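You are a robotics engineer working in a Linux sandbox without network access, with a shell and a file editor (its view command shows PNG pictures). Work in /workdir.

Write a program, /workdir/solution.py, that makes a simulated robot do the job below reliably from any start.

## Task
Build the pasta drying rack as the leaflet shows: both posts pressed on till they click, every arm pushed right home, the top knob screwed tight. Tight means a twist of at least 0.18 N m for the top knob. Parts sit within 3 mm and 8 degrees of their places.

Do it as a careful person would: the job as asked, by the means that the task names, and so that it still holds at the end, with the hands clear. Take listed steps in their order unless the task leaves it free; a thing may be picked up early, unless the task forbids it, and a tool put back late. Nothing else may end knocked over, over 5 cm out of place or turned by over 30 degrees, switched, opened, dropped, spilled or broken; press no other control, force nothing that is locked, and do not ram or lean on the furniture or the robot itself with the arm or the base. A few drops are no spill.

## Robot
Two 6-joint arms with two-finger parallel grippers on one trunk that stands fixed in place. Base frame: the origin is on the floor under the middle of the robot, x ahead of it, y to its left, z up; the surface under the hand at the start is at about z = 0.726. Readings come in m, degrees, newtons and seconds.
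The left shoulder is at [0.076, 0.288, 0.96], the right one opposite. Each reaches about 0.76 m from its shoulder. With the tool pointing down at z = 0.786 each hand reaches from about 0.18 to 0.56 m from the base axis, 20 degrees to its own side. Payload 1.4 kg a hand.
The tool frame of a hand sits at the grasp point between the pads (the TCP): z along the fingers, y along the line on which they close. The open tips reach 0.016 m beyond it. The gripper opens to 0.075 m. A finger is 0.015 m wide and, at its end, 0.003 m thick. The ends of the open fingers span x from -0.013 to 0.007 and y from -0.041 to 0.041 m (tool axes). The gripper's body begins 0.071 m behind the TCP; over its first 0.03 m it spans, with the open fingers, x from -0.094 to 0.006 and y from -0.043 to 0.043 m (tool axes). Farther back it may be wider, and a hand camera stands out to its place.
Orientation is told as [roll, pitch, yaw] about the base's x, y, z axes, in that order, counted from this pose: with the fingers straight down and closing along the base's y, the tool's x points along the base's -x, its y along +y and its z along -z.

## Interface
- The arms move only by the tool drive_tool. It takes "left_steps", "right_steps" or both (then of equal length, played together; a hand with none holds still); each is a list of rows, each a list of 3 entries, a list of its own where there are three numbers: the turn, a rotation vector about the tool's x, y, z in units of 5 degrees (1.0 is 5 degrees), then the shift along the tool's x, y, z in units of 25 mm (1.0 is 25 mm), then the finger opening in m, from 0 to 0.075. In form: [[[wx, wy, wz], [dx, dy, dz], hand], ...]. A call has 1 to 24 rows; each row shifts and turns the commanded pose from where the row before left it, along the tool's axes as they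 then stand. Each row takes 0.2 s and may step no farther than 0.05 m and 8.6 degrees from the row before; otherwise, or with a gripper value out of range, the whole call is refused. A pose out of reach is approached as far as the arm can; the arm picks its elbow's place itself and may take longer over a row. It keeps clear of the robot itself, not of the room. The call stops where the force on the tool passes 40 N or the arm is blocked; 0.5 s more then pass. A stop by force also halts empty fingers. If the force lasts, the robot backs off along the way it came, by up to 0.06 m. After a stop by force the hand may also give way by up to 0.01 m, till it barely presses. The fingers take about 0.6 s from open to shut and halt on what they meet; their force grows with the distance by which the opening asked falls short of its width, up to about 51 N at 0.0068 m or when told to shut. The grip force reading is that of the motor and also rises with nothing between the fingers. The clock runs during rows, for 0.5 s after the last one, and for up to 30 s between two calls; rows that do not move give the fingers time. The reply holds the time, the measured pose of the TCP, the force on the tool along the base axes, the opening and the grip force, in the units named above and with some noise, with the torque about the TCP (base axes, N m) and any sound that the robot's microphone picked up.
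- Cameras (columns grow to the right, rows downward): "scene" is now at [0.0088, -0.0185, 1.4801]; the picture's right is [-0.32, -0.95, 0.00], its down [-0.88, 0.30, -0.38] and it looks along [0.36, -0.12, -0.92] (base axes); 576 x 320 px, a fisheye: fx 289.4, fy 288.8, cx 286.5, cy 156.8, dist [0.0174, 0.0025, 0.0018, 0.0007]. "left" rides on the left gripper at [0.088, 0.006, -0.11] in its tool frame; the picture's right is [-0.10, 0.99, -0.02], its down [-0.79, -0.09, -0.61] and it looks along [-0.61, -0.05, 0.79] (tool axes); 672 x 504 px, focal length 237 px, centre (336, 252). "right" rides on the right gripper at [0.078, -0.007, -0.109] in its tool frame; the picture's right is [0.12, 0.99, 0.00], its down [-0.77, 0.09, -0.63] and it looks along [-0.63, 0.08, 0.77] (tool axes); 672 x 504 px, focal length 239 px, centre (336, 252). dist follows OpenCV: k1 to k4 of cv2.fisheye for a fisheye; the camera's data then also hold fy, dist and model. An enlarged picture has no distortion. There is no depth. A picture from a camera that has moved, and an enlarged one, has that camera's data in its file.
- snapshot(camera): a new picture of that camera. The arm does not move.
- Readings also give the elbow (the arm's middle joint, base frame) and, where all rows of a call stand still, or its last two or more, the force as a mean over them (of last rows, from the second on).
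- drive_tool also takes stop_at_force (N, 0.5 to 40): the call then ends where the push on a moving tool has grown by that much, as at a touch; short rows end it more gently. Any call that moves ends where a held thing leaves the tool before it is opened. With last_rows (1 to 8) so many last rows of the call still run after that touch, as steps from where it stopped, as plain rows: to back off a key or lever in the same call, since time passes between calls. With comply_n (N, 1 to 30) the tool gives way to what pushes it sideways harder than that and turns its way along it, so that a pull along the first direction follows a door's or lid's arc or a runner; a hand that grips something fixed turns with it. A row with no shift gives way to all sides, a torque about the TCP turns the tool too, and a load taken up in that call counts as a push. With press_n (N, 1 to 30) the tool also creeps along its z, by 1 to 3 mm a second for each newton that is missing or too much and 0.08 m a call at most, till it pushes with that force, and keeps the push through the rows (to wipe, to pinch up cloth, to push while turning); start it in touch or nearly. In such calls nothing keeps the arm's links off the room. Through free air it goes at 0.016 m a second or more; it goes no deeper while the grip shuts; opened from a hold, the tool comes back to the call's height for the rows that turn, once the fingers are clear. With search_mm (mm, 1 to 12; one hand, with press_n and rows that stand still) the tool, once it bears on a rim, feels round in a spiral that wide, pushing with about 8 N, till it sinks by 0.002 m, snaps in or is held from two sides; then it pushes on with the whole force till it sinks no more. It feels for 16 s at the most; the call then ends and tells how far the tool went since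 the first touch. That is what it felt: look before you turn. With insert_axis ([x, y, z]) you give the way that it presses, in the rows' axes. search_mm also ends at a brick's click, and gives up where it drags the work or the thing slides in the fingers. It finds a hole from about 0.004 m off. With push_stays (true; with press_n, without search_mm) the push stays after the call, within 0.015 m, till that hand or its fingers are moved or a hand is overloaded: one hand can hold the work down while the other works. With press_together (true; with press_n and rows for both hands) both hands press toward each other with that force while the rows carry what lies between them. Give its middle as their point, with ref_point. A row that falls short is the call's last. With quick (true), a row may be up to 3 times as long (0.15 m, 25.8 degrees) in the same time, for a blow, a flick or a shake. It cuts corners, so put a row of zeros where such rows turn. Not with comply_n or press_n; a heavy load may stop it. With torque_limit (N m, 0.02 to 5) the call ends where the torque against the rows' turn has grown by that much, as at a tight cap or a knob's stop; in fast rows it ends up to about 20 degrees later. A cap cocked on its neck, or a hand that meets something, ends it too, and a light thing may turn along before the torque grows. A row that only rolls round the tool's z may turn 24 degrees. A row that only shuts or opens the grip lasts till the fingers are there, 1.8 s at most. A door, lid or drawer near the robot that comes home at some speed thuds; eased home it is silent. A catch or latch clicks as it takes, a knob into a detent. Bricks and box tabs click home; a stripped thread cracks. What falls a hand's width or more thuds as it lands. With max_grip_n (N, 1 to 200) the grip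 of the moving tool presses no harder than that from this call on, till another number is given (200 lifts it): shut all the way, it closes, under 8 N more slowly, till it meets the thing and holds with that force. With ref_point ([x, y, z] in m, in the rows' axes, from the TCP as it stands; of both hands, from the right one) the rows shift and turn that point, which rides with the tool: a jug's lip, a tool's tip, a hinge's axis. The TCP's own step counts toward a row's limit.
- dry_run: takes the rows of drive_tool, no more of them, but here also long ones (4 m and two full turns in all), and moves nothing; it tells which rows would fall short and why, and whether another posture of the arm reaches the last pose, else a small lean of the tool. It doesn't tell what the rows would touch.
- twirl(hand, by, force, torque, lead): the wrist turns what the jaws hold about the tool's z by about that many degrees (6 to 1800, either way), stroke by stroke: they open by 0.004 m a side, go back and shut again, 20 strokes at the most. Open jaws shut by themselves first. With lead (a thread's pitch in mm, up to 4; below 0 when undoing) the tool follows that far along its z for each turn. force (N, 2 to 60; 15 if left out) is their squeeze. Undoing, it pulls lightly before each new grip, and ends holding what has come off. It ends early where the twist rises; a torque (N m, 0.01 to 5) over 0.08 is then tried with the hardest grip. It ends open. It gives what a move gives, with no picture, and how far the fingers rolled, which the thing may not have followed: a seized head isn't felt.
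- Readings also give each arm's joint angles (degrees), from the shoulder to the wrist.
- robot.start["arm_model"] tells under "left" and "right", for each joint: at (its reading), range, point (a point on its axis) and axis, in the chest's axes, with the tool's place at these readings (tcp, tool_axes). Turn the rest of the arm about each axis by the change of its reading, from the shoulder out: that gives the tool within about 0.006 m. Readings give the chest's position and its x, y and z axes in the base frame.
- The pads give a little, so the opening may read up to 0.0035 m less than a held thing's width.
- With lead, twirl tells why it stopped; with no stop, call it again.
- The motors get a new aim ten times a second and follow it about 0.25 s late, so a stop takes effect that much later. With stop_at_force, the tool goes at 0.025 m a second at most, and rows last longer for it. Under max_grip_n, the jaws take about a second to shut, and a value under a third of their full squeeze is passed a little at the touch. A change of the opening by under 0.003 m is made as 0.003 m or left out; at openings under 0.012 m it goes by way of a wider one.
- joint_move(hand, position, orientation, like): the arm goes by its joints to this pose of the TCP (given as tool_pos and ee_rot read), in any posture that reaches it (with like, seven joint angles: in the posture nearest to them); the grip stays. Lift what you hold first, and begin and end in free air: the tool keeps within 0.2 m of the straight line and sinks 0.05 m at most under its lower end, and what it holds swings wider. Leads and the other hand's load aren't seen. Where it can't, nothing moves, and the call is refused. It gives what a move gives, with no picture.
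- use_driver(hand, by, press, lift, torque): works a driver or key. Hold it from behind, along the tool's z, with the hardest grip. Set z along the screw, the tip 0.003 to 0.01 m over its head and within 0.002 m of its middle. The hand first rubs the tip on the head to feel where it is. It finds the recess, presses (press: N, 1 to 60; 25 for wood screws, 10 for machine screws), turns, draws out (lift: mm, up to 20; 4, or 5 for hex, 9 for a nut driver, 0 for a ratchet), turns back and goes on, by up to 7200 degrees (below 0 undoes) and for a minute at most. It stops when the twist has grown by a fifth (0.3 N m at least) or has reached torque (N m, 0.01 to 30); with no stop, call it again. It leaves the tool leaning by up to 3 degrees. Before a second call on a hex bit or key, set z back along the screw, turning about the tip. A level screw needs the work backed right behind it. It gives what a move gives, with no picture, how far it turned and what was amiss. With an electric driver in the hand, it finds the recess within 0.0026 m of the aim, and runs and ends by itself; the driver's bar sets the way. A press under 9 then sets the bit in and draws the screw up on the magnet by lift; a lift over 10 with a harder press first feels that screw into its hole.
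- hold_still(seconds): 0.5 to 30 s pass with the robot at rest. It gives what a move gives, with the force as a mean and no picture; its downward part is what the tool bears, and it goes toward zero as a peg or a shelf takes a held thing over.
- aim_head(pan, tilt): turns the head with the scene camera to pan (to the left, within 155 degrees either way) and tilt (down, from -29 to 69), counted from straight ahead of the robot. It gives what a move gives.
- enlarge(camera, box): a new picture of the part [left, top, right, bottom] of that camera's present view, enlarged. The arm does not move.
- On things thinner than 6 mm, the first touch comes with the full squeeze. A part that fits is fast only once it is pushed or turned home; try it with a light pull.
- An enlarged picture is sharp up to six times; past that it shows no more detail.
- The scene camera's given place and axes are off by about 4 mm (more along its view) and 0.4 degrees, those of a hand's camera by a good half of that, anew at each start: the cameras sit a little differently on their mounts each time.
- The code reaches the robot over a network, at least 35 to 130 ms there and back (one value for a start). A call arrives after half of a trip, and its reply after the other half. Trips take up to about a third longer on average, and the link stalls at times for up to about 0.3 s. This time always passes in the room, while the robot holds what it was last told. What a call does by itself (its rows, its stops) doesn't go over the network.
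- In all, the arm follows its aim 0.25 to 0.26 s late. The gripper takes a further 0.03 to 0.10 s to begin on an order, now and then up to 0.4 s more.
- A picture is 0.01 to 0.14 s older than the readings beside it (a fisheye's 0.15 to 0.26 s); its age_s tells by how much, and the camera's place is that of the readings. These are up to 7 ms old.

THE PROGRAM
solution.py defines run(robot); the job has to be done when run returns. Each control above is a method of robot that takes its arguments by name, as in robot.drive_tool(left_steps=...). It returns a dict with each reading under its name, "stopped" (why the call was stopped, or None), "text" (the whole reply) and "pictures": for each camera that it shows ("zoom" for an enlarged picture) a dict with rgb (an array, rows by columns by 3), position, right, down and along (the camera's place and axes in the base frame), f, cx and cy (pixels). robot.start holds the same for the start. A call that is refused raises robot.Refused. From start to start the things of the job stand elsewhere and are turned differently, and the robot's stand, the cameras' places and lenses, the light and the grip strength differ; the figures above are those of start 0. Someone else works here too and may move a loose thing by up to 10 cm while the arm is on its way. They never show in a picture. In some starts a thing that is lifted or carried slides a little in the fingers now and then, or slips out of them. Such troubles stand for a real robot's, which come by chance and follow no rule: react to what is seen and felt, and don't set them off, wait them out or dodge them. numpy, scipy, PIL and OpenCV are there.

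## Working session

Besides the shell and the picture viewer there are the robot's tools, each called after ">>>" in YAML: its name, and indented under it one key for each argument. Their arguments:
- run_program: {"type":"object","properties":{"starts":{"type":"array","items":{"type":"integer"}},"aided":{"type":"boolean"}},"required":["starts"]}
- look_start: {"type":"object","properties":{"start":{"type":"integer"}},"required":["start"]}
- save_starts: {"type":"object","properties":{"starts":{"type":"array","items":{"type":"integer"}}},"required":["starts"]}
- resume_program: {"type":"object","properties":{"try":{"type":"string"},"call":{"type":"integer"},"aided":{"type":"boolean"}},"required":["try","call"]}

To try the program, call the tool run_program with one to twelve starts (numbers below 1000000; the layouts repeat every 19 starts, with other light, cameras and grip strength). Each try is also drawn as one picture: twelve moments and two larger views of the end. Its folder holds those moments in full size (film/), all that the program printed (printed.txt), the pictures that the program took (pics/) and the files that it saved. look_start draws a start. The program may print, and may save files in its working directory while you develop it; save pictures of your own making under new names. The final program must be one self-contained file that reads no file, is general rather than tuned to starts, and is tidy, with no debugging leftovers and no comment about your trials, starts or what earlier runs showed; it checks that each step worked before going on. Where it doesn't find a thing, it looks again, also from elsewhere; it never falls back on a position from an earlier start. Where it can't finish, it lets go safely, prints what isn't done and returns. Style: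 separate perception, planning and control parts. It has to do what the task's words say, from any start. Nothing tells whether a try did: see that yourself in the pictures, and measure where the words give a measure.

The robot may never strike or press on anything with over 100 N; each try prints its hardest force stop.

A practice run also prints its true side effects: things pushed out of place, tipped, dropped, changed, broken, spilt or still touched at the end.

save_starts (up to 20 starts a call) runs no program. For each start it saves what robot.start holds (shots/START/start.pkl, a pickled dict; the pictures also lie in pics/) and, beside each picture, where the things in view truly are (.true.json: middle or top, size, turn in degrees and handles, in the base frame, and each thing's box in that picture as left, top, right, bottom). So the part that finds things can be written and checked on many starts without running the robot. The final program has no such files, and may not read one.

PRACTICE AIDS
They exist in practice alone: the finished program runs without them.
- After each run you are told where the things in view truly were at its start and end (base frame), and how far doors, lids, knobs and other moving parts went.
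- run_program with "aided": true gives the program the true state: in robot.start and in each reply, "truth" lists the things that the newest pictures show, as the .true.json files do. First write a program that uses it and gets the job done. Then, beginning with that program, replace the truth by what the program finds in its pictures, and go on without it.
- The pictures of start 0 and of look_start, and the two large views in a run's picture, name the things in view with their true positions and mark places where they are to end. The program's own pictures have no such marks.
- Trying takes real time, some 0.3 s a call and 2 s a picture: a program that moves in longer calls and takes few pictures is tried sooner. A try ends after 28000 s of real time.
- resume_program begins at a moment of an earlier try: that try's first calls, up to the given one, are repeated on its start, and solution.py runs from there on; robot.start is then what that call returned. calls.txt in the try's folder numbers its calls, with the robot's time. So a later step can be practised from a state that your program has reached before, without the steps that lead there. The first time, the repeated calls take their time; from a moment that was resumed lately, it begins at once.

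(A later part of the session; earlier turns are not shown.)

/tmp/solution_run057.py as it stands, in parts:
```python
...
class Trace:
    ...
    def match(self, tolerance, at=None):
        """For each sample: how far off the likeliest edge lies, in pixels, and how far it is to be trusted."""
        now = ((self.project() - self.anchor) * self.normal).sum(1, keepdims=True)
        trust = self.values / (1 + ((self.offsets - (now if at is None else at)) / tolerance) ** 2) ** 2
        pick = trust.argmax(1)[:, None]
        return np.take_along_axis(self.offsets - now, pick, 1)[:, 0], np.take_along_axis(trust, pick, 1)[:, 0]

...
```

```bash
cd /workdir && cat src/g_planning.py
```

```text
# ======================================================================================
# Planning: clearances, routes and grasps
# ======================================================================================

HOVER, STAND_OFF = 50 * MM, 25 * MM


class Trouble(Exception):
    """A step that didn't work."""


class Clearance:
    """Tells how far one arm, with what it carries, stays from everything else."""

    def __init__(self, world, hand, opening=None, ignore=(), load=None):
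        self.world, self.hand = world, hand
        carried = world.carried(hand.tool)
        things = [p for p in world.parts if p not in carried] + [world.board, world.plate] + world.other(hand).bodies
        things = [t for t in things + [world.leaflet] if t is not None and t not in ignore]
        berth = lambda thing: 0 if isinstance(thing, Part) else 4 * MM if thing is world.leaflet else 12 * MM
        self.balls = np.vstack([place_balls(t.world, t.shape.balls) + (0, 0, 0, berth(t)) for t in things])
        half = (hand.width if opening is None else opening) / 2
        on_tool = [(np.eye(4), hand.tool), (hand.camera.local, hand.camera),
                   *zip((shift(half * Y), shift(-half * Y)), hand.fingers)]
        self.members = [(-1, hand.tool.local @ T, node.shape) for T, node in on_tool]
        self.members += [(i, np.eye(4), hand.limbs[i - 1].shape) for i in (2, 3)]
        if load is None:
            load = np.vstack([np.zeros((0, 4))] + [place_balls(inv(hand.tool.world), p.balls) for p in carried])
        self.load = place_balls(hand.tool.local, load)

    @staticmethod
    def _placed(frames, points):
        return points @ frames[:, :3, :3].transpose(0, 2, 1) + frames[:, None, :3, 3]

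    def _near(self, centres, reach):
        return self.balls[(norm(self.balls[:, :3] - centres) - self.balls[:, 3]).min(0) < reach]

    def __call__(self, joints, enough=0.03):
        """The clearance at each row of joints, up to enough; it is negative also where the row is out of reach."""
        joints = np.nan_to_num(np.atleast_2d(joints), nan=9.0)
        links = self.hand.links(joints)
        room = np.where(self.hand.kinematics.margin(joints) > 0, enough, -1.0)
        for index, offset, shape in self.members:
            frames, spare = links[index] @ offset, max(shape.slack - 1.5 * MM, 0)
            corners = self._placed(frames, shape.corners)
            free = np.minimum(corners[..., 2] - self.world.ground(corners), self.world.elbow_room(corners))
            room = np.minimum(room, free.min(1) - spare)
            near = self._near(self._placed(frames, shape.centre[None]), shape.radius + enough)
            local = self._placed(inv(frames), near[:, :3])
            for planes in shape.pieces if len(near) else ():
                room = np.minimum(room, ((local @ planes[:, :3].T + planes[:, 3]).max(2) - near[:, 3]).min(1) - spare)
        for ball, centres in zip(self.load, self._placed(links[-1], self.load[:, :3]).transpose(1, 0, 2)):
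            room = np.minimum(room, centres[:, 2] - self.world.ground(centres) - ball[3])
            room = np.minimum(room, (norm(self.balls[:, :3] - centres[:, None]) - self.balls[:, 3]).min(1) - ball[3])
        return room


def leg(start, goal, step=2.5 * DEG):
    return np.linspace(start, goal, 2 + int(norm(np.nan_to_num(goal - start) * (1, 1, 1, 0.6, 0.5, 0.4)) / step))


class Planner:
    """Chooses routes and grasps. It moves nothing."""

    SHADOW, AWKWARD = 0.2, 9

    def __init__(self, world):
        self.world = world
        self.random = np.random.default_rng(0)
        self.failed = []

    def rest_pose(self, hand, outward=0.08):
        """Beside the shoulder, and up to so much farther out of the head's view of the work as there is room for."""
        outward = np.clip(self.world.elbow_room(np.array([0.28, 0.5 * hand.side, 0])), 0, outward)
        return shift(0.23, (0.38 + outward) * hand.side, 0.98) @ turn(2, 40 * DEG * hand.side) @ turn(1, 170 * DEG)

    def route(self, hand, goal):
        """Joint waypoints from where the arm is to the goal's joints, with as wide a berth as can be had."""
        clearance = Clearance(self.world, hand)
        if clearance(goal)[0] < -2 * MM:
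            raise Trouble(f"the {hand.name} hand can't get there")
        for berth in (25 * MM, 10 * MM, 3 * MM):
            route = self._route(hand, goal, clearance, berth)
            if route:
                return route
        raise Trouble(f"no free route for the {hand.name} hand")

    def _route(self, hand, goal, clearance, berth):
        """A route that keeps this berth, except close to its ends, or None."""
        start = hand.kinematics.within_reach(hand.joints)
        ends = np.array([start, goal])
        tight = clearance(ends)

        def clear(a, b):
            rows = leg(a, b)
            away = norm((rows[:, None] - ends) * (1, 1, 1, 0.6, 0.5, 0.4))
            return (clearance(rows) >= np.minimum(berth, (tight - 1.5 * MM + 2.4 * berth * away).min(1))).all()

        def exits(joints):
            T = hand.pose_at(joints)
            ways = [0.06 * Z, 0.13 * Z, -0.08 * T[:3, 2], 0.08 * hand.side * Y, 0.08 * Z - 0.08 * T[:3, 2], -0.08 * X]
            return [joints] + [q for q in hand.solve(np.array([shift(way) @ T for way in ways])) if clear(joints, q)]

        if clear(start, goal):
            return [start, goal]
        pairs = sorted(itertools.product(exits(start), exits(goal)), key=lambda p: norm(np.diff([start, *p, goal], axis=0)).sum())
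        for a, b in pairs:
            if clear(a, b):
                return [start, a, b, goal]
        for attempt in range(400):
            a, b = pairs[self.random.integers(len(pairs))]
            via = a + self.random.uniform(0, 1, 6) * (b - a) + self.random.normal(0, (12 + attempt / 12) * DEG, 6)
            if clearance(via)[0] >= berth and clear(a, via) and clear(via, b):
                return [start, a, via, b, goal]
        return None

    def retreat(self, hand):
        """Where an open hand draws back to: along its fingers if it can, else more or less upward.

        It leans only where a joint is near its end, and stays where no such way is within reach.
        """
        T = hand.tool.world
        ways = [0.9 * HOVER * size * unit(up * Z - T[:3, 2]) for size in (1, 0.6) for up in (0, 0.5, 1.5, 10)]
        leans = [(0, 0), *itertools.product(range(3), (8, -8, 16, -16))]
        goals = [shift(way) @ T @ turn(axis, angle * DEG) for axis, angle in leans for way in ways]
        joints = hand.solve(np.array([blend(T, goal, share) for share in (0.3, 0.6, 1) for goal in goals]))
        room = Clearance(self.world, hand)(joints, 2 * MM).reshape(3, -1)
        merit = np.where(room[-1] > -1, room.sum(0) - np.repeat([abs(angle) * MM for _, angle in leans], len(ways)), -np.inf)
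        return goals[merit.argmax()] if merit.max() > -np.inf else T

    def lookouts(self, hand, count):
        """Joints, as different as can be, from which the hand's camera overlooks its half of the board."""
        world, poses = self.world, []
        for _ in range(1500):
            target = place(world.board.world, (self.random.uniform(-0.03, 0.05), hand.side * self.random.uniform(0, 0.2), 0))
            slant, way, roll = self.random.uniform((125, -180, -180), (175, 180, 180)) * DEG
            distance = self.random.uniform(0.26, 0.36)
            camera = shift(target) @ turn(2, way) @ turn(1, slant) @ turn(2, roll) @ shift(0, 0.04, -distance)
            poses.append(camera @ inv(hand.mount))
        joints = hand.solve(np.array(poses))
        joints = joints[(hand.kinematics.margin(joints) > 15 * DEG) & (np.abs(joints[:, 4] - np.pi / 2) < 50 * DEG)]
        joints = joints[Clearance(world, hand)(joints, 0.06) >= 0.06]
        chosen = [joints.mean(0)]
        for _ in range(count):
            chosen.append(joints[norm((joints[:, None] - chosen) / joints.std(0)).min(1).argmax()])
        return sorted(chosen[1:], key=lambda q: q[5])

    def room_for(self, part, poses):
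        """How far a part would lie from all other things at each of these poses."""
        world = self.world
        things = [p for p in world.parts if part not in p.chain()] + [world.board]
        others = np.vstack([place_balls(t.world, t.shape.balls) for t in things + [world.leaflet] if t is not None])
        own = [place_balls(T, part.shape.balls)[:, None] for T in poses]
        return np.array([(norm(balls[..., :3] - others[:, :3]) - balls[..., 3] - others[:, 3]).min() for balls in own])

    def site(self):
        """Where to build: a pose on the board whose y axis is the line on which the two hands push in a pair of arms."""
        world, kit = self.world, self.world.kit
        limit = (Kit.BOARD[0] - 62) * kit.mm
        spots = place(world.board.world, [(x, y, 0) for x in np.linspace(-limit, limit, 19) for y in np.arange(-10, 11) * 0.01])
        room = self.room_for(world.foot, [shift(spot) for spot in spots])
        cost = 3 * np.exp(-room / (4 * MM)) + np.square(place(inv(world.board.world), spots)[:, 1] / 0.06)
        for part in world.loose("hub") + world.loose("short post") + world.loose("knob"):
            cost += np.exp(-np.square(norm(spots - part.middle) / 0.15))
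        sites = np.array([[shift(spot) @ turn(2, yaw * DEG) for yaw in range(-20, 21, 5)] for spot in spots])
        arms = [shift(height * kit.mm * Z) @ kit.seats("arm", "hub")[0] for height in (160, 221)]
        holds = [shift(0.085 * Z) @ turn(2, np.pi) @ turn(1, 240 * DEG), shift(0.115 * Z) @ turn(1, 145 * DEG)]
        strain = sum(np.exp(-hand.ease(sites @ turn(2, hand.side * np.pi / 2) @ arm @ hold).clip(-0.2) / (12 * DEG))
                     for hand in world.hands for arm in arms for hold in holds)
        return sites[np.unravel_index(np.argmin(cost[:, None] + strain), strain.shape)]

    def grasps(self, part, style):
        """Tool poses in the part's frame, and what each costs."""
        if part.kind == "hub":
            ways = (np.arange(6) + 0.5) * np.pi / 3
        else:
            ways = heading(part.world[2, :3]) + np.arange(24) * np.pi / 12
        height, tilt, depth, way = np.array(list(itertools.product(style.heights, style.tilts, style.depths, ways)), float).T
        poses = turn(2, way) @ turn(1, tilt * DEG)
        poses[:, :3, 3] = np.outer(height * self.world.kit.mm, Z) - poses[:, :3, 2] * (16 - depth[:, None]) * MM
        lean, rise = (part.world @ poses)[:, 2, 1:3].T
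        usable = (rise < -0.1) & (np.abs(lean) < 0.55)
        return poses[usable], (style.cost(height, tilt, depth) + np.square(lean / 0.25))[usable]

    def distrust(self, hand, part, grasps):
        """What these grasps cost more for being like those that have led to trouble."""
        traits = lambda G: np.concatenate([G[..., 2, :] / (0.2, 0.2, 0.2, 8 * MM), norm(G[..., None, :2, 3]) / (3 * MM)], -1)
        alike = [hold for hold in self.failed if hold.hand is hand and hold.part.kind == part.kind]
        return sum(1.5 * np.exp(-np.square(norm(traits(grasps) - traits(hold.grasp))) / 2) for hold in alike)

    def crowding(self, hand, grasps):
        """What these grasps of an arm cost for taking the hand near the middle of the hub, where the other hand works."""
        points = np.r_[hand.tool.shape.corners, place(hand.camera.local, hand.camera.shape.corners)]
        tools = self.world.kit.seats("arm", "hub")[0] @ grasps
        return 4 * np.exp(-(points @ tools[:, 0, :3].T + tools[:, 0, 3]).min(0) / (14 * MM))

    def choose(self, part, errand, style, below=np.inf):
        """The best hold by which a part can be taken and brought to one of the errand's goals, or None."""
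        world, best, empty = self.world, Hold(below), np.zeros((0, 4))
        grasps, plain = self.grasps(part, style)
        taking = np.array([hover(part, part.world @ grasps, share) for share in (0, 0.3, 1)])
        for hand in (hand for hand in errand.hands if not hand.held):
            first, base = hand.ease(taking).min(0), plain + self.distrust(hand, part, grasps)
            if part.kind == "arm" and errand.seats:
                base = base + self.crowding(hand, grasps)
            usable = np.flatnonzero((first > 2 * DEG) & (base < best.cost))
            leaving = hand.solve(errand.stations(np.array(errand.goals)[:, None] @ grasps[usable]))
            second = hand.kinematics.margin(leaving).min(0)
            costs = np.where(second > 4 * DEG, 4 * np.exp(-second / (12 * DEG)), np.inf) + np.c_[errand.costs]
            costs += base[usable] + 2 * np.exp(-first[usable] / (8 * DEG))
            yielding = [] if world.other(hand).held else world.other(hand).bodies
            shut = Clearance(world, hand, style.width * world.kit.mm, yielding + world.parts, empty)
            for opening, extra in style.openings(world.kit):
                before = Clearance(world, hand, opening, yielding, empty)
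                after = Clearance(world, hand, opening, yielding + world.carried(part.chain()[-1]), empty)
                for i in np.argsort(costs.min(0)):
                    if costs[:, i].min() + extra >= best.cost:
                        break
                    joints = hand.solve(taking[:, usable[i]])
                    totals = costs[:, i] + extra + cramp(min(*before(joints, 0.01), *shut(joints[0], 0.01)), 1.5 * MM)
                    for k in np.argsort(totals)[:6]:
                        if totals[k] < best.cost:
                            cost = totals[k] + cramp(after(leaving[:, k, i], 0.02).min(), 4 * MM)
                            if cost < best.cost:
                                best = Hold(cost, hand, part, part.world, grasps[usable[i]], errand.goals[k], opening)
        return best if best.hand else None

    def direct(self, parts, errand):
        """A hold on the first of these loose parts that isn't awkward to bring to a goal, else the best one, or None."""
        best = Hold(np.inf)
        for part in parts:
            for twin in part.twins() if best.cost > self.AWKWARD else ():
                with part.imagined(twin):
                    best = self.choose(part, errand, CARRYING[part.kind], best.cost) or best
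        return best if best.hand else None

    def resting_places(self, part, like, count):
        """Poses, lying as in the pose like or else standing, on free and flat spots away from the rack."""
        world, (deep, wide) = self.world, np.array(Kit.BOARD) * self.world.kit.mm
        axis = like[:3, 2] * ((0, 0, 1) if abs(like[2, 2]) > 0.7 else (1, 1, 0))
        attitudes = [frame(axis, like[:3, 0])] + [np.eye(4)] * (part.kind in ("hub", "knob", "short post"))
        poses = []
        for x, y, yaw in self.random.uniform((0.04 - deep, -wide, 0), (deep + 0.12, wide, 2 * np.pi), (12 * count, 3)):
            T = turn(2, yaw) @ attitudes[len(poses) % len(attitudes)] @ shift(-part.shape.centre)
            spot, corners = place(world.board.world, (x, y, 0)), place(T, part.shape.corners)
            under = world.ground(spot + np.r_[0.6 * corners, wreath(0.025, 0, 0, 8)[:, :3]])
            if np.ptp(under) == 0 and world.plausible(spot) and norm((spot - world.foot.middle)[:2]) > self.SHADOW:
                poses.append(shift(*spot[:2], under[0] - corners[:, 2].min()) @ T)
        return [T for T, room in zip(poses, self.room_for(part, poses)) if room > 15 * MM][:count]

    def aside(self, part, like, hands):
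        """The errand of laying a part on a free spot near the pose like, within easy reach and not behind the rack."""
        places = self.resting_places(part, like, 120)
        spots = np.array(places)[:, :3, 3]
        moves = np.array([norm(difference(T, like) / units(200, 120)) for T in places])
        reach = np.min([norm((spots - hand.kinematics.base)[:, :2]) for hand in self.world.hands], 0)
        behind = np.exp(-np.square((spots - self.world.foot.middle)[:, 1] / 0.15))
        crowded = np.exp(-self.room_for(part, places) / 0.03)
        return Errand(hands, places, HOVER * Z, moves + (reach / 0.48) ** 8 + 4 * behind + 2 * crowded)

    def detour(self, parts, errand, below):
        """A hold by which a part can be laid where it is easy to take for an errand, or nearer to that; else None."""
        for part in parts[:2]:
            places, costs, hold = [], [], None
            for _ in range(8):
                for T in self.resting_places(part, part.world, 60):
                    with part.imagined(T):
                        costs.append((self.choose(part, errand, CARRYING[part.kind], 8) or Hold(np.inf)).cost)
                    places.append(T)
                good = [T for T, cost in zip(places, costs) if cost < np.inf][:30]
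                if good:
                    further = [10 + min(norm(difference(T, G) / units(100, 20)) for G in good) for T in places]
                    laying = Errand(self.world.hands, places, HOVER * Z, np.minimum(costs, further))
                    hold = self.choose(part, laying, MOVING[part.kind], below)
                if hold and hold.cost < 5 + len(places) / 60:
                    break
            if hold:
                return hold
        return None

    def move_off(self, part):
        """A hold on one of the rack's arms by which it can be turned and slid off a loose part under them, or None."""
        world, foot, moves, costs = self.world, self.world.foot, [], []
        away, best = (foot.middle - part.middle) * (1, 1, 0), Hold(np.inf)
        arms = [arm for arm in world.rack if arm.kind == "arm" and arm.home and norm(away) < self.SHADOW + 0.05]
        laying = arms and self.aside(part, part.world, world.hands)
        for slide, way, yaw in itertools.product((10, 35, 60), range(-90, 91, 45), range(-30, 31, 10)) if arms else ():
            T = shift(place(turn(2, way * DEG), slide * MM * unit(away))) @ foot.world @ turn(2, yaw * DEG)
            if np.ptp(world.ground(place(T, 0.7 * foot.shape.corners))) == 0 and self.room_for(foot, [T])[0] > 6 * MM:
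                with foot.imagined(T):
                    hold = self.choose(part, laying, MOVING[part.kind])
                if hold:
                    moves.append(T @ inv(foot.world))
                    costs.append(2 * hold.cost + slide / 30 + abs(yaw) / 30)
        for arm in arms if moves else ():
            errand = Errand(world.hands, [move @ arm.world for move in moves], costs=costs)
            best = self.choose(arm, errand, PRESSING["arm"], best.cost) or best
        return best if best.hand else None

    def best_goal(self, hand, errand):
        """The goal that a hand can best bring its part to, or None. At a pinch it may do without room to draw straight back."""
        room, grasp = Clearance(self.world, hand, load=np.zeros((0, 4))), inv(hand.held.local)
        best = (np.inf, None)
        for goal, cost in zip(errand.goals, itertools.cycle(errand.costs)):
            joints = hand.solve(errand.stations(goal @ grasp))
            ease = hand.kinematics.margin(joints[:-1]).min()
            *spare, behind = room(joints) if ease > 0 else (-1, -1)
            if min(spare) > -1.5 * MM:
                cost += 4 * (np.exp(-ease / (12 * DEG)) + np.exp(-min(spare) / (6 * MM)) + 3 * (behind < 0))
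                best = (cost, goal) if cost < best[0] else best
        return best[1]

    def screwing_grasp(self):
        """The tool's pose in the knob's frame that lets the hand swing farthest round it."""
        return shift(18 * self.world.kit.mm * Z) @ turn(1, 143 * DEG) @ shift(-10 * MM * Z)

    def way_back(self, hand):
        """Where a hand is to lay down what it holds: where it came from, else on a free spot, else just above either."""
        for lift_mm in (0, 4, 8, 14, 24):
            for errand in (Errand([hand], [hand.origin], HOVER * Z), self.aside(hand.held, hand.origin, [hand])):
                errand.goals = [shift(lift_mm * MM * Z) @ T for T in errand.goals]
                goal = self.best_goal(hand, errand)
                if goal is not None:
                    return goal
        raise Trouble(f"there is no place for the {hand.held.kind}")


def cramp(room, scale):
    """What it costs to work with so little room."""
    return 3 * np.exp(-room / scale) if room > 0.5 * MM else np.inf


def hover(part, tool, share=1.0):
    """Where the tool waits before it takes a part: above a loose one, and drawn back from one on the rack."""
    return shift(share * HOVER * Z) @ tool if part.parent is None else tool @ shift(-share * HOVER * Z)


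class Errand:
    """Poses, to one of which one of these hands is to bring a part; way_out leads from there to where it waits first."""

    def __init__(self, hands, goals, way_out=0 * Z, costs=(0,)):
        self.hands, self.goals, self.costs = hands, goals, np.array(costs)
        self.moves, self.seats = [np.eye(4), shift(way_out)], None

    @classmethod
    def onto(cls, under, kind, seats, hands):
        """The errand of bringing a part of this kind to one of these seats on another, and of twisting it there."""
        goals = [under.world @ seat for seat in seats]
        errand = cls(hands, goals, goals[0][:3, 2] * (under.kit.entry(kind, under.kind) + STAND_OFF))
        errand.moves += [goals[0] @ turn(2, spin * DEG) @ inv(goals[0]) for spin in (-30, 30) if kind == "knob"]
        errand.seats = seats
        return errand

    def stations(self, tool):
        """The tool's poses at the goal, before it and after it."""
        return np.array([move @ tool for move in self.moves] + [tool @ shift(-HOVER * Z)])


class Hold:
    """A plan to take a part: its pose when the plan was made, the tool's pose in its frame, and its goal."""

    def __init__(self, cost, hand=None, part=None, origin=None, grasp=None, goal=None, opening=None):
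        self.cost, self.hand, self.part, self.origin = cost, hand, part, origin
        self.grasp, self.goal, self.opening = grasp, goal, opening


class Mate:
    """A held part and the seat that it is to take on the part under it; borne tells that it would stay there if let go."""

    def __init__(self, hand, under, seat, borne=False):
        self.hand, self.part, self.under = hand, hand.held, under
        self.seat, self.entry = seat, under.kit.entry(hand.held.kind, under.kind)
        self.aside, self.borne = np.zeros(3), borne

    @property
    def home(self):
        """The pose that is aimed at: the seat, or a little aside of it."""
        return shift(self.aside) @ self.under.world @ self.seat

    @property
    def blind_way(self):
        """The way across the seat's axis along which the hand's camera judges worst."""
        return frame(self.home[:3, 2], place(self.home, self.entry * Z) - self.hand.camera.world[:3, 3])[:3, 0]

    @property
    def offset(self):
        return gap(inv(self.home) @ self.part.world)

    @property
    def height(self):
        """How far the part still has to go along its axis."""
        return self.offset[2]

    @property
    def depth(self):
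        """How far the part is in."""
        return self.entry - self.height

    @property
    def inward(self):
        """The way across the part's axis in which the fingers point."""
        return frame(self.part.world[:3, 2], self.hand.tool.world[:3, 2])[:3, 0]

    @property
    def overreach(self):
        """How far the finger tips pass the part's axis."""
        return (place(self.hand.tool.world, 16 * MM * Z) - self.part.middle) @ self.inward

    def tool_at(self, height, spin=0):
        return self.home @ shift(height * Z) @ turn(2, spin) @ inv(self.part.local)

    def drawn_back(self, clear):
        """The tool's pose, moved along the axis until the part is so far clear of its seat."""
        return shift((self.depth + clear) * self.home[:3, 2]) @ self.hand.tool.world


class Style:
    """How a kind of part is best held. Heights run along its axis; a tilt of 180 degrees is straight from
    above, and less than that puts the hand's camera lower; depths tell how far the finger tips pass its axis."""

    def __init__(self, width, heights, tilts, best_tilts, depths):
        self.width, self.heights, self.tilts, self.best_tilts, self.depths = width, heights, tilts, best_tilts, depths

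    def cost(self, height, tilt, depth):
        slant = np.square(np.subtract.outer(self.best_tilts, tilt) / 30).min(0)
        return np.abs(height - self.heights[0]) / 30 + slant + 2 * (1 - depth / self.depths[0])

    def openings(self, kit):
        """How wide the fingers may stand as they come, and what that costs."""
        return [(min(Hand.OPEN, self.width * kit.mm + spare * MM), cost) for spare, cost in ((18, 0), (9, 1.5))]


CARRYING = {"foot": Style(43, (25,), range(130, 211, 10), [170], (6, 4)),
            "long post": Style(26, (75, 55, 95, 120), range(100, 261, 10), [120], (12, 8, 5)),
            "hub": Style(52.5, (14, 18), range(120, 231, 4), [140], (12, 8, 4, 0)),
            "arm": Style(11, (92, 104, 80, 68, 58), [*range(100, 136, 5), *range(220, 251, 5)], [135, 235], (8, 6, 4, 2)),
            "short post": Style(26, (22,), range(95, 261, 5), [130], (12, 8, 5)),
            "knob": Style(30, (18,), range(110, 221, 5), [143], (6,))}
MOVING = {kind: Style(style.width, style.heights + {"arm": (56, 44)}.get(kind, ()), range(30, 331, 10),
                      range(60, 301, 30), style.depths) for kind, style in CARRYING.items()}
PRESSING = {"long post": Style(26, (130,), range(120, 171, 10), [150], (12,)),
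            "hub": Style(52.5, (14,), range(100, 231, 10), [140], (12, 8, 5)),
            "arm": Style(11, (115,), [*range(110, 166, 5), *range(200, 251, 10)], [140, 200], (12, 8)),
            "short post": Style(26, (24,), range(120, 171, 10), [150], (12,)),
            "knob": CARRYING["knob"]}
```

```bash
cd /workdir && cat dev/lg; cat dev/lt; ls runs | tail -8; dev/lg 073_start258 | tail -40; cat dev/harness.py | head -80
```

```text
#!/bin/sh
# dev/lg RUN [extra grep -v pattern]
grep -v " tap ${2:+\\|$2}" /workdir/runs/$1*/dev.txt | sed 's/np.float64//g;s/array//g;s/  */ /g;s/\[ /[/g' | cut -c1-${W:-190}
#!/bin/sh
# log with only the two facing arms in the truth lines
W=400 /workdir/dev/lg $1 | grep -v snapshot | sed -E 's/@(1[2-7][0-9]|-?[1-5]?[0-9]|-1[2-7][0-9]) [^|]*\|? ?//g' | cut -c1-170
066_start258
067_start258
068_start258
069_start258
070_start258
071_start258
072_start258
073_start258
#328 lean 3.6 True [-0.3 -0.6 9.1 0.2 0.4 -0.3] [0.1 -2.1 9.5 -0.2 0.3 -0.4] [-5.74 5.2 -2.9 ] [-6.28 -3.93 -1.81]
#329 lean 7.8 True [0.5 -1.2 9.1 -0.4 -0.4 -0.1] [0.9 -1.4 8. -0.1 -0.3 -0.3] [-3.92 10.87 -2.41] [-6.88 -10.93 -2.24]
#330 lean 11 True [-0.2 -1.6 8.7 -0.3 -0.3 -0.2] [1. -1.4 7.7 0.3 -0.3 -0.5] [-0.59 12.22 -0.46] [-3.4 -12.26 -0.43]
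#331 R [93.2 93.2] roll [4, 4] z [0.925, 0.924] [0.349, -0.066, 0.919] 1
#332 wiggle 12 3.5 [0.8 -2.5 5.2 -0.5 0.4 -0.2] [-0.5 -0.9 -0.8 0.1 0.9 -0. ] [-4.66 12.31 -3.65] [3.48 -9.56 2.56]
#333 R [87.9 84.9] roll [4, 4] z [0.924, 0.923] [0.35, -0.065, 0.919] 1
#334 wiggle 13 3.5 [1.8 -2.2 3.8 -0.7 -0.3 -0. ] [-0.6 0.6 -4.5 0.4 0.2 -0.2] [-4.49 14.68 -2.64] [3.05 -11.98 3.52]
#335 R [84.5 84. ] roll [4, 5] z [0.923, 0.924] [0.352, -0.063, 0.918] 0
#336 wiggle 14 3.5 [1.8 -2.8 4.7 -0.9 -0.5 -0.1] [-1. 0.9 -5.4 0.7 0.3 0. ] [-4.19 15.49 -3.15] [2.92 -12.97 3.98]
#337 R [84.5 84. ] roll [5, 5] z [0.924, 0.924] [0.352, -0.062, 0.918] 0
#338 wiggle 15 3.5 [1.8 -3.1 5.6 -1. -0.3 0. ] [-0.6 1.2 -6.2 0.7 0.2 -0. ] [-4.27 16.95 -2.96] [2.9 -14.14 3.83]
#339 R [84.5 84.2] roll [4, 5] z [0.923, 0.924] [0.353, -0.061, 0.918] 0
#341 wiggle 16 3.5 [1.9 -3.2 7.7 -1.1 -0.5 -0.2] [-0.8 1.4 -8.4 0.4 0.5 0. ] [-3.88 17.88 -3.14] [3.02 -14.67 3.62]
#342 R [84.5 84. ] roll [5, 4] z [0.924, 0.923] [0.353, -0.059, 0.918] 0
#343 wiggle 16 3.5 [2. -3.4 8.8 -1. -0.4 0.2] [-0.6 1.4 -9.3 0.9 0.5 -0.1] [-4.51 17.46 -3.25] [2.77 -14.51 3.81]
#344 R [84.5 84.2] roll [5, 4] z [0.924, 0.923] [0.354, -0.058, 0.918] 0
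#345 wiggle 16 3.5 [2. -3.8 9.9 -1. -0.4 0. ] [-0.7 1.7 -10.7 0.8 0.4 0.2] [-3.84 17.2 -2.86] [2.92 -14.9 3.78]
#346 R [84.5 84. ] roll [5, 4] z [0.924, 0.923] [0.354, -0.057, 0.918] 0
#347 wiggle 16 3.5 [2.3 -3.7 11.2 -1. -0.4 0. ] [-0.8 1.8 -12.3 0.9 0.3 0.4] [-4.15 17.35 -2.95] [2.56 -15.23 4.42]
#348 R [84.5 84. ] roll [5, 4] z [0.924, 0.923] [0.354, -0.056, 0.918] 0
#349 lean 12 True [1.4 -3.2 11.7 -0.8 -0.3 -0.1] [-0.6 1.2 -12.5 0.8 0.4 0.3] [2.72 9.29 -1.43] [-6.37 -13.39 -0.47]
#350 lean 6 True [1.1 -2.7 11.6 -0.4 -0.2 -0.1] [-1. 1.4 -12.7 0.5 0.4 0.4] [4.47 2.9 -0.02] [-4.37 -7.22 -1.25]
#351 lean 0 True [1.1 -3.6 12.7 -0.4 -0.1 -0.2] [-1.4 1.5 -13.3 0.3 0.5 0.5] [5.71 -3.35 1.06] [-3.79 -2.67 -1.4 ]
#352 R [83.7 84.9] roll [5, 4] z [0.923, 0.923] [0.354, -0.055, 0.918] 0

class _P(pickle.Pickler):
    def persistent_id(s,o):
        if isinstance(o,Proxy): return 'robot'
        if isinstance(o,type) and globals().get(o.__name__) is o: return o.__name__
class _U(pickle.Unpickler):
    def persistent_load(s,p): return DEV.get('robot') if p=='robot' else globals()[p]
DEV={'n':0,'img':0};T0=time.time()
STD=('tool_pos','ee_rot','force','ft_torque','width','joint angles','elbow','chest','head pan','time_s','text','pictures','joints allow','truth','times; it has','stops so far','taken')
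def log(*a):
    with open('dev.txt','a') as f: print('#%d'%DEV['n'],*a,file=f)
def say(*a): print('#%d'%DEV['n'],*a);log(*a)
class Proxy:
    def __init__(s,r): s._r=r;s.start=r.start;s.Refused=r.Refused;DEV['robot']=s
    def __getattr__(s,name):
        def f(**k):
            DEV['n']+=1;r=getattr(s._r,name)(**k)
            x={a:b for a,b in r.items() if b is not None and not any(t in a for t in STD)}
            if name=='drive_tool' and DEV.get('job'):
                with open('jl.txt','a') as f:
                    for h in DEV['job'].world.hands:
                        if h.name+'_steps' in k: print(DEV['n'],h.side,int(h.held is not None),*h.kinematics.inverse(h.aim),*h.kinematics.inverse(read_pose(r,h.name)),*r.get(h.name+'_mean force',r[h.name+'_force']),*r[h.name+'_ft_torque'],*np.delete(r[h.name+'_joint angles'],2),*r['chest position'],*np.ravel(r['chest axes']),file=f)
            if x: (say if DEV.get('loud') else log)(name,str(x)[:500])
            return r
        return f
def save(job,tag):
    with open(f'ck_{tag}.pkl','wb') as f: _P(f).dump((DEV['n'],job))
    log('checkpoint',tag,'t=%.0f'%(time.time()-T0),'cpu=%.0f'%time.process_time())
def load(path):
    import glob
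    with open(glob.glob('/workdir/runs/'+path.replace('/','*/ck_')+'.pkl')[0],'rb') as f: DEV['n'],job=_U(f).load()
    DEV['job']=job;upgrade(job)
    for h in job.world.hands:
        if not hasattr(h,'stiction'): h.stiction=np.tile([1.6, 1.2, 1.0, 1.15, 1.1, 1.2], (2, 1))
        if DEV.get('mock'): DEV['robot']._r.state(h)
    return job
def show(fit,tag=''):
    for i,p in enumerate(fit.pictures): cv2.imwrite('f%04d_%03d_%s%d.jpg'%(DEV['n'],DEV['img'],tag,i),draw(fit,p),[1,92])
    if DEV.get('keep',1):
        for p in fit.pictures: p._levels={}
        with open('k%04d_%03d_%s.pkl'%(DEV['n'],DEV['img'],tag),'wb') as f: _P(f).dump((fit,DEV['job'].world))
    DEV['img']+=1
def mm(T): return (gap(T)/units(1,1)).round(1)
```

>>> resume_program:
  try: "065_start258"
  call: 433
  aided: true

```text
start 258: the program ran to its end; ended at 771 s after 28 calls; force stops 0; side effects: rack arm2 is still touched; rack arm8 is still touched; picture: runs/074_start258/film.png
truly, at the start (base frame, m): rack foot middle [0.336, -0.074, 0.757], turned 144.0 degrees; six-sided hub middle [0.578, -0.024, 0.75], turned 126.0 degrees; drying arm middle [0.396, 0.072, 0.755], turned 171.0 degrees; drying arm middle [0.402, 0.112, 0.755], turned 171.0 degrees; drying arm middle [0.409, 0.152, 0.755], turned 171.0 degrees; drying arm middle [0.415, 0.192, 0.755], turned 171.0 degrees; drying arm middle [0.421, 0.233, 0.755], turned 171.0 degrees; drying arm middle [0.427, 0.273, 0.755], turned 171.0 degrees; six-sided hub middle [0.495, -0.377, 0.753], turned 27.0 degrees; drying arm middle [0.35, -0.235, 0.755], turned -9.0 degrees; drying arm middle [0.344, -0.275, 0.755], turned 171.0 degrees; drying arm middle [0.338, -0.315, 0.755], turned 171.0 degrees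; drying arm middle [0.332, -0.356, 0.755], turned 171.0 degrees; drying arm middle [0.326, -0.396, 0.755], turned 171.0 degrees; drying arm middle [0.32, -0.436, 0.755], turned 171.0 degrees; long post middle [0.493, -0.1, 0.754], turned -9.0 degrees
truly, at the end (base frame, m): rack foot middle [0.352, -0.062, 0.757], turned -100.0 degrees; six-sided hub middle [0.579, -0.024, 0.75], turned 125.0 degrees; drying arm middle [0.272, -0.088, 0.923], turned -162.0 degrees; drying arm middle [0.289, -0.005, 0.924], turned 138.0 degrees; drying arm middle [0.369, 0.021, 0.924], turned 78.0 degrees; drying arm middle [0.415, 0.192, 0.755], turned 171.0 degrees; drying arm middle [0.421, 0.233, 0.755], turned 171.0 degrees; drying arm middle [0.427, 0.273, 0.755], turned 171.0 degrees; six-sided hub middle [0.352, -0.061, 0.918], turned -162.0 degrees; drying arm middle [0.432, -0.033, 0.924], turned -160.0 degrees; drying arm middle [0.417, -0.116, 0.924], turned -40.0 degrees; drying arm middle [0.334, -0.144, 0.923], turned -103.0 degrees; drying arm middle [0.332, -0.356, 0.755], turned 171.0 degrees; drying arm middle [0.326, -0.396, 0.755], turned 171.0 degrees; drying arm middle [0.32, -0.436, 0.755], turned 171.0 degrees; long post middle [0.352, -0.062, 0.851], turned 17.0 degrees
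```

```bash
cd /workdir && dev/lg 074_start258 | tail -40
```

```text
#434 lean 3.6 True [1.1 -1. 10.2 -0.3 -0.1 -0.6] [0.4 -0.2 8.1 -0.2 -0. 0.2] [-5.59 5.5 -2.52] [-6.02 -4.5 -1.48]
#435 lean 7.8 True [1.3 -0. 9. -0.1 -0.2 -0.2] [0.4 -1.6 7.9 -0.2 -0.4 -0.4] [-2.89 9.89 -2.01] [-6.54 -10.79 -1.75]
#436 lean 11 True [1.2 -0.2 8.9 -0.2 -0.2 -0.1] [0.9 -1.5 8.2 0.2 -0.5 -0.5] [-3.11 14.11 -2.4 ] [-2.34 -11.16 0.48]
#437 R [93.2 93.2] roll [4, 4] z [0.924, 0.924] [0.349, -0.066, 0.919] 1
#438 wiggle 12 3.5 [2.4 -1.5 6.9 -0.4 0.2 -0.1] [0.5 -0.6 3.2 0.2 0.5 -0.7] [-4.72 12.71 -3.25] [3.48 -9.76 2.74]
#439 R [85.9 92.2] roll [4, 3] z [0.923, 0.923] [0.351, -0.062, 0.918] 1
#440 wiggle 13 3.5 [2.6 -1.6 5.7 -0.4 -0.3 0.4] [0.9 0.2 -0.4 0.5 0.2 -0.5] [-4.52 14.51 -2.55] [2.83 -11.23 3.2 ]
#441 R [84.7 89.3] roll [4, 4] z [0.923, 0.923] [0.352, -0.062, 0.918] 0
#442 wiggle 14 3.5 [2.1 -1.4 5.6 -0.7 -0.1 0.1] [0.4 0.5 -3. 0.6 0.1 -0.7] [-4.24 15.59 -2.48] [3.33 -11.93 3.55]
#443 R [84.5 87.1] roll [4, 4] z [0.923, 0.923] [0.352, -0.062, 0.918] 0
#444 wiggle 15 3.5 [1.8 -1.7 5.2 -0.7 -0.1 0.2] [-0. 0.5 -4.9 0.5 0.2 -0. ] [-4.51 15.92 -2.33] [2.83 -13.08 3.57]
#445 R [83.5 85.1] roll [5, 4] z [0.924, 0.923] [0.352, -0.062, 0.918] 0
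#447 wiggle 16 3.5 [1.7 -2.3 5. -0.6 -0.1 0.3] [0.1 0.4 -5.7 0.6 0.2 -0.4] [-4.07 17.42 -3.14] [1.6 -15.05 3.82]
#448 R [83.7 84.2] roll [5, 4] z [0.924, 0.923] [0.352, -0.062, 0.918] 0
#450 wiggle 16 3.5 [1.6 -2.4 5.2 -0.7 -0.1 -0.2] [0.6 0.4 -6.4 0.6 -0. -0.5] [-3.94 17.68 -2.68] [2.89 -14.38 4.57]
#451 R [84.7 84.2] roll [5, 4] z [0.924, 0.923] [0.352, -0.062, 0.918] 0
#453 wiggle 16 3.5 [1.4 -2.5 5.2 -0.9 -0.1 0.1] [0.2 0.5 -7.1 0.6 0.1 -0.4] [-3.98 17.76 -2.41] [2.84 -14.51 4.24]
#454 R [84.7 84. ] roll [5, 4] z [0.924, 0.923] [0.352, -0.062, 0.918] 1
#456 wiggle 16 3.5 [1. -2.8 5.4 -1. -0.2 -0.1] [0.6 0.8 -7.7 0.8 0. -0.4] [-4.05 16.94 -2.7 ] [2.25 -14.42 4.44]
#457 R [84.7 84. ] roll [5, 4] z [0.924, 0.923] [0.352, -0.062, 0.918] 1
#458 lean 12 True [0.8 -2.4 5.7 -0.8 -0.2 -0.1] [0.4 0.7 -7.9 0.5 0.1 -0.4] [-1.19 12.49 -2.21] [0.97 -10.6 1.42]
#459 lean 6 True [0.7 -1.8 5.9 -0.6 -0.2 -0. ] [0.1 0.7 -8.3 0.3 0.2 -0.3] [0.13 5.21 -1.47] [0.46 -5.99 -0.04]
#460 lean 0 True [0.8 -2.4 7.3 -0.6 -0.1 -0.1] [0. 1. -8.8 0.1 0.2 -0. ] [-1.89 1.03 -2.71] [1.32 -0.95 0.41]
#461 R [83.7 84.9] roll [5, 4] z [0.924, 0.923] [0.352, -0.061, 0.918] 1
```

```bash
cd /workdir
cat > dev/wk.py <<'EOF'
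import sys,glob,re
import numpy as np
for d in sorted(glob.glob('runs/'+sys.argv[1]+'*')):
    print(d)
    seq=[]
    for l in open(d+'/dev.txt'):
        m=re.match(r'#\d+ lean (\S+) (\w+) (.*)',l)
        if m:
            v=[np.array(x.split(),float) for x in re.findall(r'\[([^\]]*)\]',m[3])]
            if len(v)==4: seq.append('%g:%.0f'%(round(float(m[1])),v[0][2]+v[1][2])+('' if m[2]=='True' else 'X'))
        elif 'deepened' in l: seq.append('D')
        elif re.match(r'#\d+ pair',l):
            v=[np.array(x.split(),float) for x in re.findall(r'\[([^\]]*)\]',l)]
            print('  ',' '.join(seq),'=>',v[0][2],v[1][2]);seq=[]
EOF
python dev/wk.py 054 | cut -c1-200
```

```text
runs/054_start248
   4:16 8:15 12:14 12:11 13:8 13:6 14:3 14:1 15:-1 15:-2 16:-3 16:-4 13:-3 6:-3 0:-2 => 0.5 1.0
   4:18 8:17 12:12 12:8 13:5 13:3 14:1 14:-1 15:-1 15:-1 16:-1 16:-1 13:-1 6:-1 0:1 => -7.8 0.3
   4:16 8:16 12:14 12:8 13:5 13:3 14:1 14:-1 15:-2 15:-2 13:-2 6:-1 0:0 => 1.1 0.2
   4:17 8:17 12:15 12:11 13:9 13:6 14:4 14:1 15:-1 15:-2 16:-1 16:-2 13:-1 6:-1 0:-0 => 1.6 0.2
   4:18 8:17 12:13 12:7 13:6 13:4 14:3 14:2 15:1 15:-0 16:-1 16:-1 16:-1 16:-1 13:-0 6:-1 0:1 => 0.3 0.1
   4:16 8:16 12:15 12:5 13:3 13:2 14:-1 14:-2 15:-2 15:-2 13:-2 6:-2 0:0 => 0.2 -0.4
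runs/054_start249
   4:18 8:17 12:11 12:8 13:4 13:2 14:-1 14:-1 15:-2 15:-1 16:-2 16:-1 13:-2 6:-2 0:-1 => 0.9 0.4
   4:18 8:17 12:12 12:10 13:3 13:2 14:-1 14:-1 15:-2 15:-1 16:-2 16:-2 13:-2 6:-2 0:-1 => 0.6 -0.3
   4:18 8:17 12:13 12:11 13:9 13:6 14:3 14:2 15:-1 15:-2 16:-5 16:-5 13:-5 6:-5 0:-4 => 0.6 -0.2
   4:18 8:18 12:6 12:2 13:-1 13:-0 14:-1 14:-0 15:-1 15:0 13:-1 6:-1 0:0 => 0.4 0.3
   4:19 8:18 12:10 12:5 13:2 13:0 14:-1 14:-0 15:-1 15:-1 13:-2 6:-1 0:-1 => 0.7 0.7
   4:18 8:17 12:13 12:10 13:7 13:4 14:2 14:-1 15:-2 15:-2 13:-2 6:-2 0:-1 => 0.8 0.4
runs/054_start250
   4:18 8:17 12:14 12:10 10:9 5:9 0:11 D 4:20 8:20 12:17 12:14 13:11 13:12 14:11 14:11 15:12 15:11 13:12 6:11 0:12 => 0.6 0.4
   4:18 8:17 12:14 12:9 10:9 5:8 0:10 D 4:-9 8:-10 12:-11 12:-13 13:-15 13:-16 11:-17 6:-17 0:-17 => 1.3 1.4
   4:18 8:18 12:17 12:11 13:8 13:5 14:2 14:-1 15:-0 15:-1 16:-1 16:-0 13:-1 6:-1 0:-0 => 0.3 0.5
   4:18 8:18 12:16 12:12 13:5 13:3 14:2 14:0 15:0 15:-0 16:0 16:0 13:1 6:0 0:1 => 0.4 0.2
   4:18 8:18 12:16 12:13 13:10 13:6 14:4 14:2 15:-0 15:-1 16:-1 16:-2 16:-2 16:-3 13:-2 6:-2 0:-2 => -0.3 0.2
   4:19 8:17 12:14 12:7 13:4 13:1 14:-0 14:-0 15:-0 15:-0 13:-0 6:-1 0:0 => 0.1 0.0
runs/054_start251
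   4:18 8:18 12:17 12:13 13:10 13:8 14:5 14:3 15:1 15:-0 16:-1 16:-1 16:-2 16:-2 13:-1 6:-1 0:0 => 1.6 1.2
   4:17 8:17 12:12 12:7 13:1 13:-1 14:-1 14:-1 15:-1 15:-1 13:-1 6:-1 0:0 => 0.3 0.8
   4:16 8:15 12:14 12:11 10:10 5:11 0:12 D 4:-7 8:-7 12:-8 12:-11 13:-15 13:-18 11:-18 6:-18 0:-17 => 1.0 0.7
   4:17 8:17 12:14 12:11 13:7 13:3 14:-0 14:-1 15:-0 15:-1 13:-1 6:-1 0:1 => 0.8 0.4
   4:17 8:16 12:16 12:12 13:9 13:6 14:3 14:1 15:-1 15:-2 16:-2 16:-3 13:-3 6:-4 0:-3 => -0.5 0.1
   4:18 8:18 12:17 12:13 10:12 5:12 0:13 D 4:11 8:10 12:9 12:6 13:2 13:-0 14:-1 14:-2 15:-2 15:-3 13:-3 6:-3 0:-3 => 0.4 0.3
runs/054_start253
   4:21 8:20 12:19 12:16 13:13 13:12 14:9 14:6 15:3 15:2 16:0 16:-2 16:-3 16:-3 13:-4 6:-4 0:-3 => 0.5 0.2
   4:18 8:18 12:15 12:10 13:6 13:3 14:2 14:0 15:-1 15:-1 16:-1 16:-1 13:-1 6:-1 0:-1 => 0.9 0.7
   4:18 8:17 12:16 12:12 13:8 13:5 14:3 14:2 15:-1 15:-1 16:-1 16:-1 13:-1 6:-1 0:0 => 0.4 0.5
   4:20 8:19 12:18 12:14 10:14 5:14 0:15 D 4:12 8:11 12:10 12:7 13:3 => 0.1 2.2
   5:0 10:-1 16:-2 16:-4 19:-4 19:-6 22:-6 22:-8 18:-8 9:-8 0:-7 => 0.3 -0.1
   4:21 8:20 12:15 12:8 13:6 13:1 14:1 14:0 15:1 15:0 13:1 6:1 0:2 => 0.1 -0.3
   4:21 8:20 12:19 12:15 13:11 13:8 14:4 14:3 15:1 15:0 16:-2 16:-3 16:-5 16:-6 13:-7 6:-8 0:-6 => 0.2 -0.2
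runs/054_start254
   4:20 8:20 12:19 12:15 10:15 5:14 0:14 D 4:13 8:13 12:12 12:6 13:4 13:2 14:-0 14:-1 15:-2 15:-4 13:-4 6:-4 0:-4 => 1.8 0.8
   4:20 8:19 12:15 12:11 13:8 13:6 14:4 14:2 15:1 15:0 16:0 16:0 16:-0 16:-1 13:-0 6:-0 0:0 => 0.8 0.6
   4:20 8:19 12:12 12:9 13:3 13:1 14:0 14:-0 15:0 15:-0 13:0 6:0 0:1 => 0.6 0.5
   4:22 8:21 12:19 12:14 10:14 5:14 0:14 D 4:12 8:12 12:9 12:6 13:4 13:2 14:2 14:1 15:1 15:0 13:1 6:1 0:2 => -0.2 -0.6
   4:20 8:19 12:19 12:15 => 4.4 5.5
   5:9 10:8 16:5 16:1 19:-3 19:-5 22:-5 22:-7 22:-7 22:-8 18:-8 9:-8 0:-8 => -0.1 -0.1
   4:20 => 8.8 9.1
   5:17 10:17 16:13 16:8 19:1 19:-3 22:-5 22:-6 22:-7 22:-8 18:-8 9:-8 0:-7 => -0.0 0.5
runs/054_start256
   4:20 8:19 12:14 12:10 13:6 13:3 14:1 14:1 15:-0 15:0 16:-1 16:-1 13:-2 6:-2 0:-0 => 1.0 0.8
   4:17 8:16 12:10 12:7 13:3 13:-2 14:-4 14:-4 12:-4 6:-4 0:-3 => 0.8 0.5
   4:18 8:17 12:13 12:11 13:7 13:4 14:2 14:0 15:-2 15:-2 16:-3 16:-4 13:-5 6:-5 0:-3 => 0.8 -0.0
   4:19 8:18 12:13 12:9 13:4 13:1 14:0 14:0 15:-0 15:0 13:0 6:0 0:1 => 0.5 0.3
   4:19 8:19 12:13 12:10 10:8 5:8 0:8 D 4:8 8:8 12:5 12:3 13:2 13:0 14:-1 14:-1 15:-2 15:-2 16:-2 16:-3 13:-4 6:-3 0:-3 => 0.2 -0.2
   4:19 8:18 12:12 12:4 10:3 5:3 0:4 D 4:4 8:3 12:2 12:0 13:-1 13:-0 14:-1 14:-1 12:-2 6:-1 0:-1 => 0.4 0.5
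runs/054_start257
   4:17 8:17 12:10 12:6 13:0 13:-1 14:-2 14:-2 12:-2 6:-3 0:-3 => 0.2 0.2
   4:18 8:18 12:16 12:13 13:9 13:6 14:2 14:0 15:-1 15:-2 16:-4 16:-4 13:-5 6:-6 0:-6 => 0.1 0.0
   4:17 8:17 12:12 12:8 13:3 13:1 14:-2 14:-2 15:-2 15:-3 13:-3 6:-4 0:-3 => 0.4 0.1
   4:17 8:16 12:14 12:12 13:8 13:5 14:0 14:-2 15:-3 15:-3 13:-3 6:-4 0:-3 => -0.5 -0.4
   4:17 8:17 12:15 12:12 13:8 13:5 14:2 14:-2 15:-4 15:-5 13:-6 6:-6 0:-6 => -0.5 -0.5
   4:17 8:16 12:13 12:8 13:5 13:3 14:1 14:-0 15:-2 15:-2 16:-3 16:-3 13:-4 6:-4 0:-4 => -0.6 -0.5
runs/054_start258
   4:19 8:19 12:18 12:14 13:12 13:9 14:6 14:4 15:0 15:-0 16:-0 16:-1 16:-2 16:-2 13:-2 6:-3 0:-3 => -0.2 0.5
   4:18 8:17 12:10 12:6 13:-0 13:-1 14:-1 14:-1 12:-1 6:-2 0:-2 => 0.4 0.6
   4:18 8:18 12:16 12:11 13:7 13:5 14:-0 14:-1 15:-1 15:-1 16:-1 16:-1 13:-1 6:-2 0:-0 => 1.9 0.5
   4:18 8:17 12:12 12:8 13:5 13:3 14:2 14:1 15:-0 15:-1 16:-1 16:-1 13:-1 6:-1 0:-1 => -0.6 -0.5
   4:17 8:17 12:14 12:8 13:4 13:2 14:0 14:-1 15:-2 15:-2 13:-2 6:-2 0:-1 => -0.5 0.2
   4:18 8:18 12:16 12:11 13:6 13:3 14:0 14:-1 15:-0 15:-1 16:-0 16:-1 13:-0 6:-1 0:0 => -0.3 0.2
runs/054_start259
   4:21 8:20 12:17 12:14 10:12 5:12 0:14 D 4:14 8:14 12:13 12:12 13:9 13:6 14:4 14:4 15:3 15:3 16:3 16:3 13:3 6:3 0:4 => 0.3 1.2
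   4:20 8:20 12:10 12:5 13:3 13:2 14:0 14:1 15:0 15:1 13:1 6:1 0:2 => 0.5 0.3
   4:20 8:19 12:15 12:10 10:8 5:8 0:8 D 4:22 8:22 12:20 12:17 13:16 13:15 14:14 14:15 15:14 15:15 13:15 6:14 0:15 => 0.4 0.4
   4:21 8:20 12:10 12:8 13:5 13:4 14:2 14:2 15:2 15:3 13:2 6:2 0:3 => 0.7 0.1
   4:19 8:18 12:11 12:7 13:4 13:1 14:0 14:1 15:0 15:1 13:0 6:1 0:2 => 0.6 -0.2
   4:18 8:18 12:15 12:12 13:8 13:5 14:3 14:1 15:-1 15:-1 16:-2 16:-1 13:-2 6:-2 0:-2 => -0.1 -0.3
runs/054_start261
   4:17 8:17 12:10 12:6 13:5 13:4 14:3 14:1 15:-0 15:-2 16:-2 16:-2 13:-2 6:-2 0:-2 => 1.7 1.7
   4:17 8:17 12:9 12:4 13:0 13:-1 14:-1 14:-1 12:-1 6:-2 0:-1 => 1.1 1.1
   4:18 8:18 12:11 12:8 13:6 13:5 14:3 14:2 15:0 15:-0 16:-1 16:-1 16:-1 16:-1 13:-1 6:-2 0:-1 => 2.1 0.4
   4:19 8:18 12:16 12:12 13:9 13:6 14:4 14:3 15:1 15:0 16:0 16:-0 16:-0 16:-1 13:-0 6:-1 0:-1 => -0.3 -0.3
   4:18 8:17 12:11 12:6 13:4 13:2 14:-0 14:-1 15:-1 15:-2 16:-2 16:-2 13:-2 6:-1 0:1 => 0.0 0.1
   4:18 8:18 12:11 12:6 13:3 13:1 14:-1 14:-1 15:-1 15:-1 16:-1 16:-1 13:-1 6:-0 0:2 => 0.0 0.1
runs/054_start265
   4:19 8:19 12:11 12:8 13:5 13:4 14:1 14:1 15:2 15:1 16:2 16:1 13:1 6:0 0:2 => 1.0 0.8
   4:18 8:18 12:18 12:14 13:11 13:9 14:6 14:3 15:2 15:1 16:2 16:1 16:2 16:1 13:1 6:0 0:1 => 1.1 0.4
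   4:18 8:18 12:9 12:6 13:5 13:4 14:3 14:1 15:1 15:0 16:0 16:-0 13:0 6:-1 0:0 => 0.0 0.4
   4:19 8:19 12:8 12:3 13:2 13:1 14:1 14:2 12:2 6:0 0:2 => -0.5 -0.3
   4:18 8:18 12:8 12:0 13:0 13:-0 14:1 14:-0 12:0 6:-1 0:0 => 0.0 -0.3
   4:20 8:20 12:15 12:9 13:2 13:2 14:2 14:2 15:3 15:2 13:2 6:1 0:1 => 0.2 0.0
```

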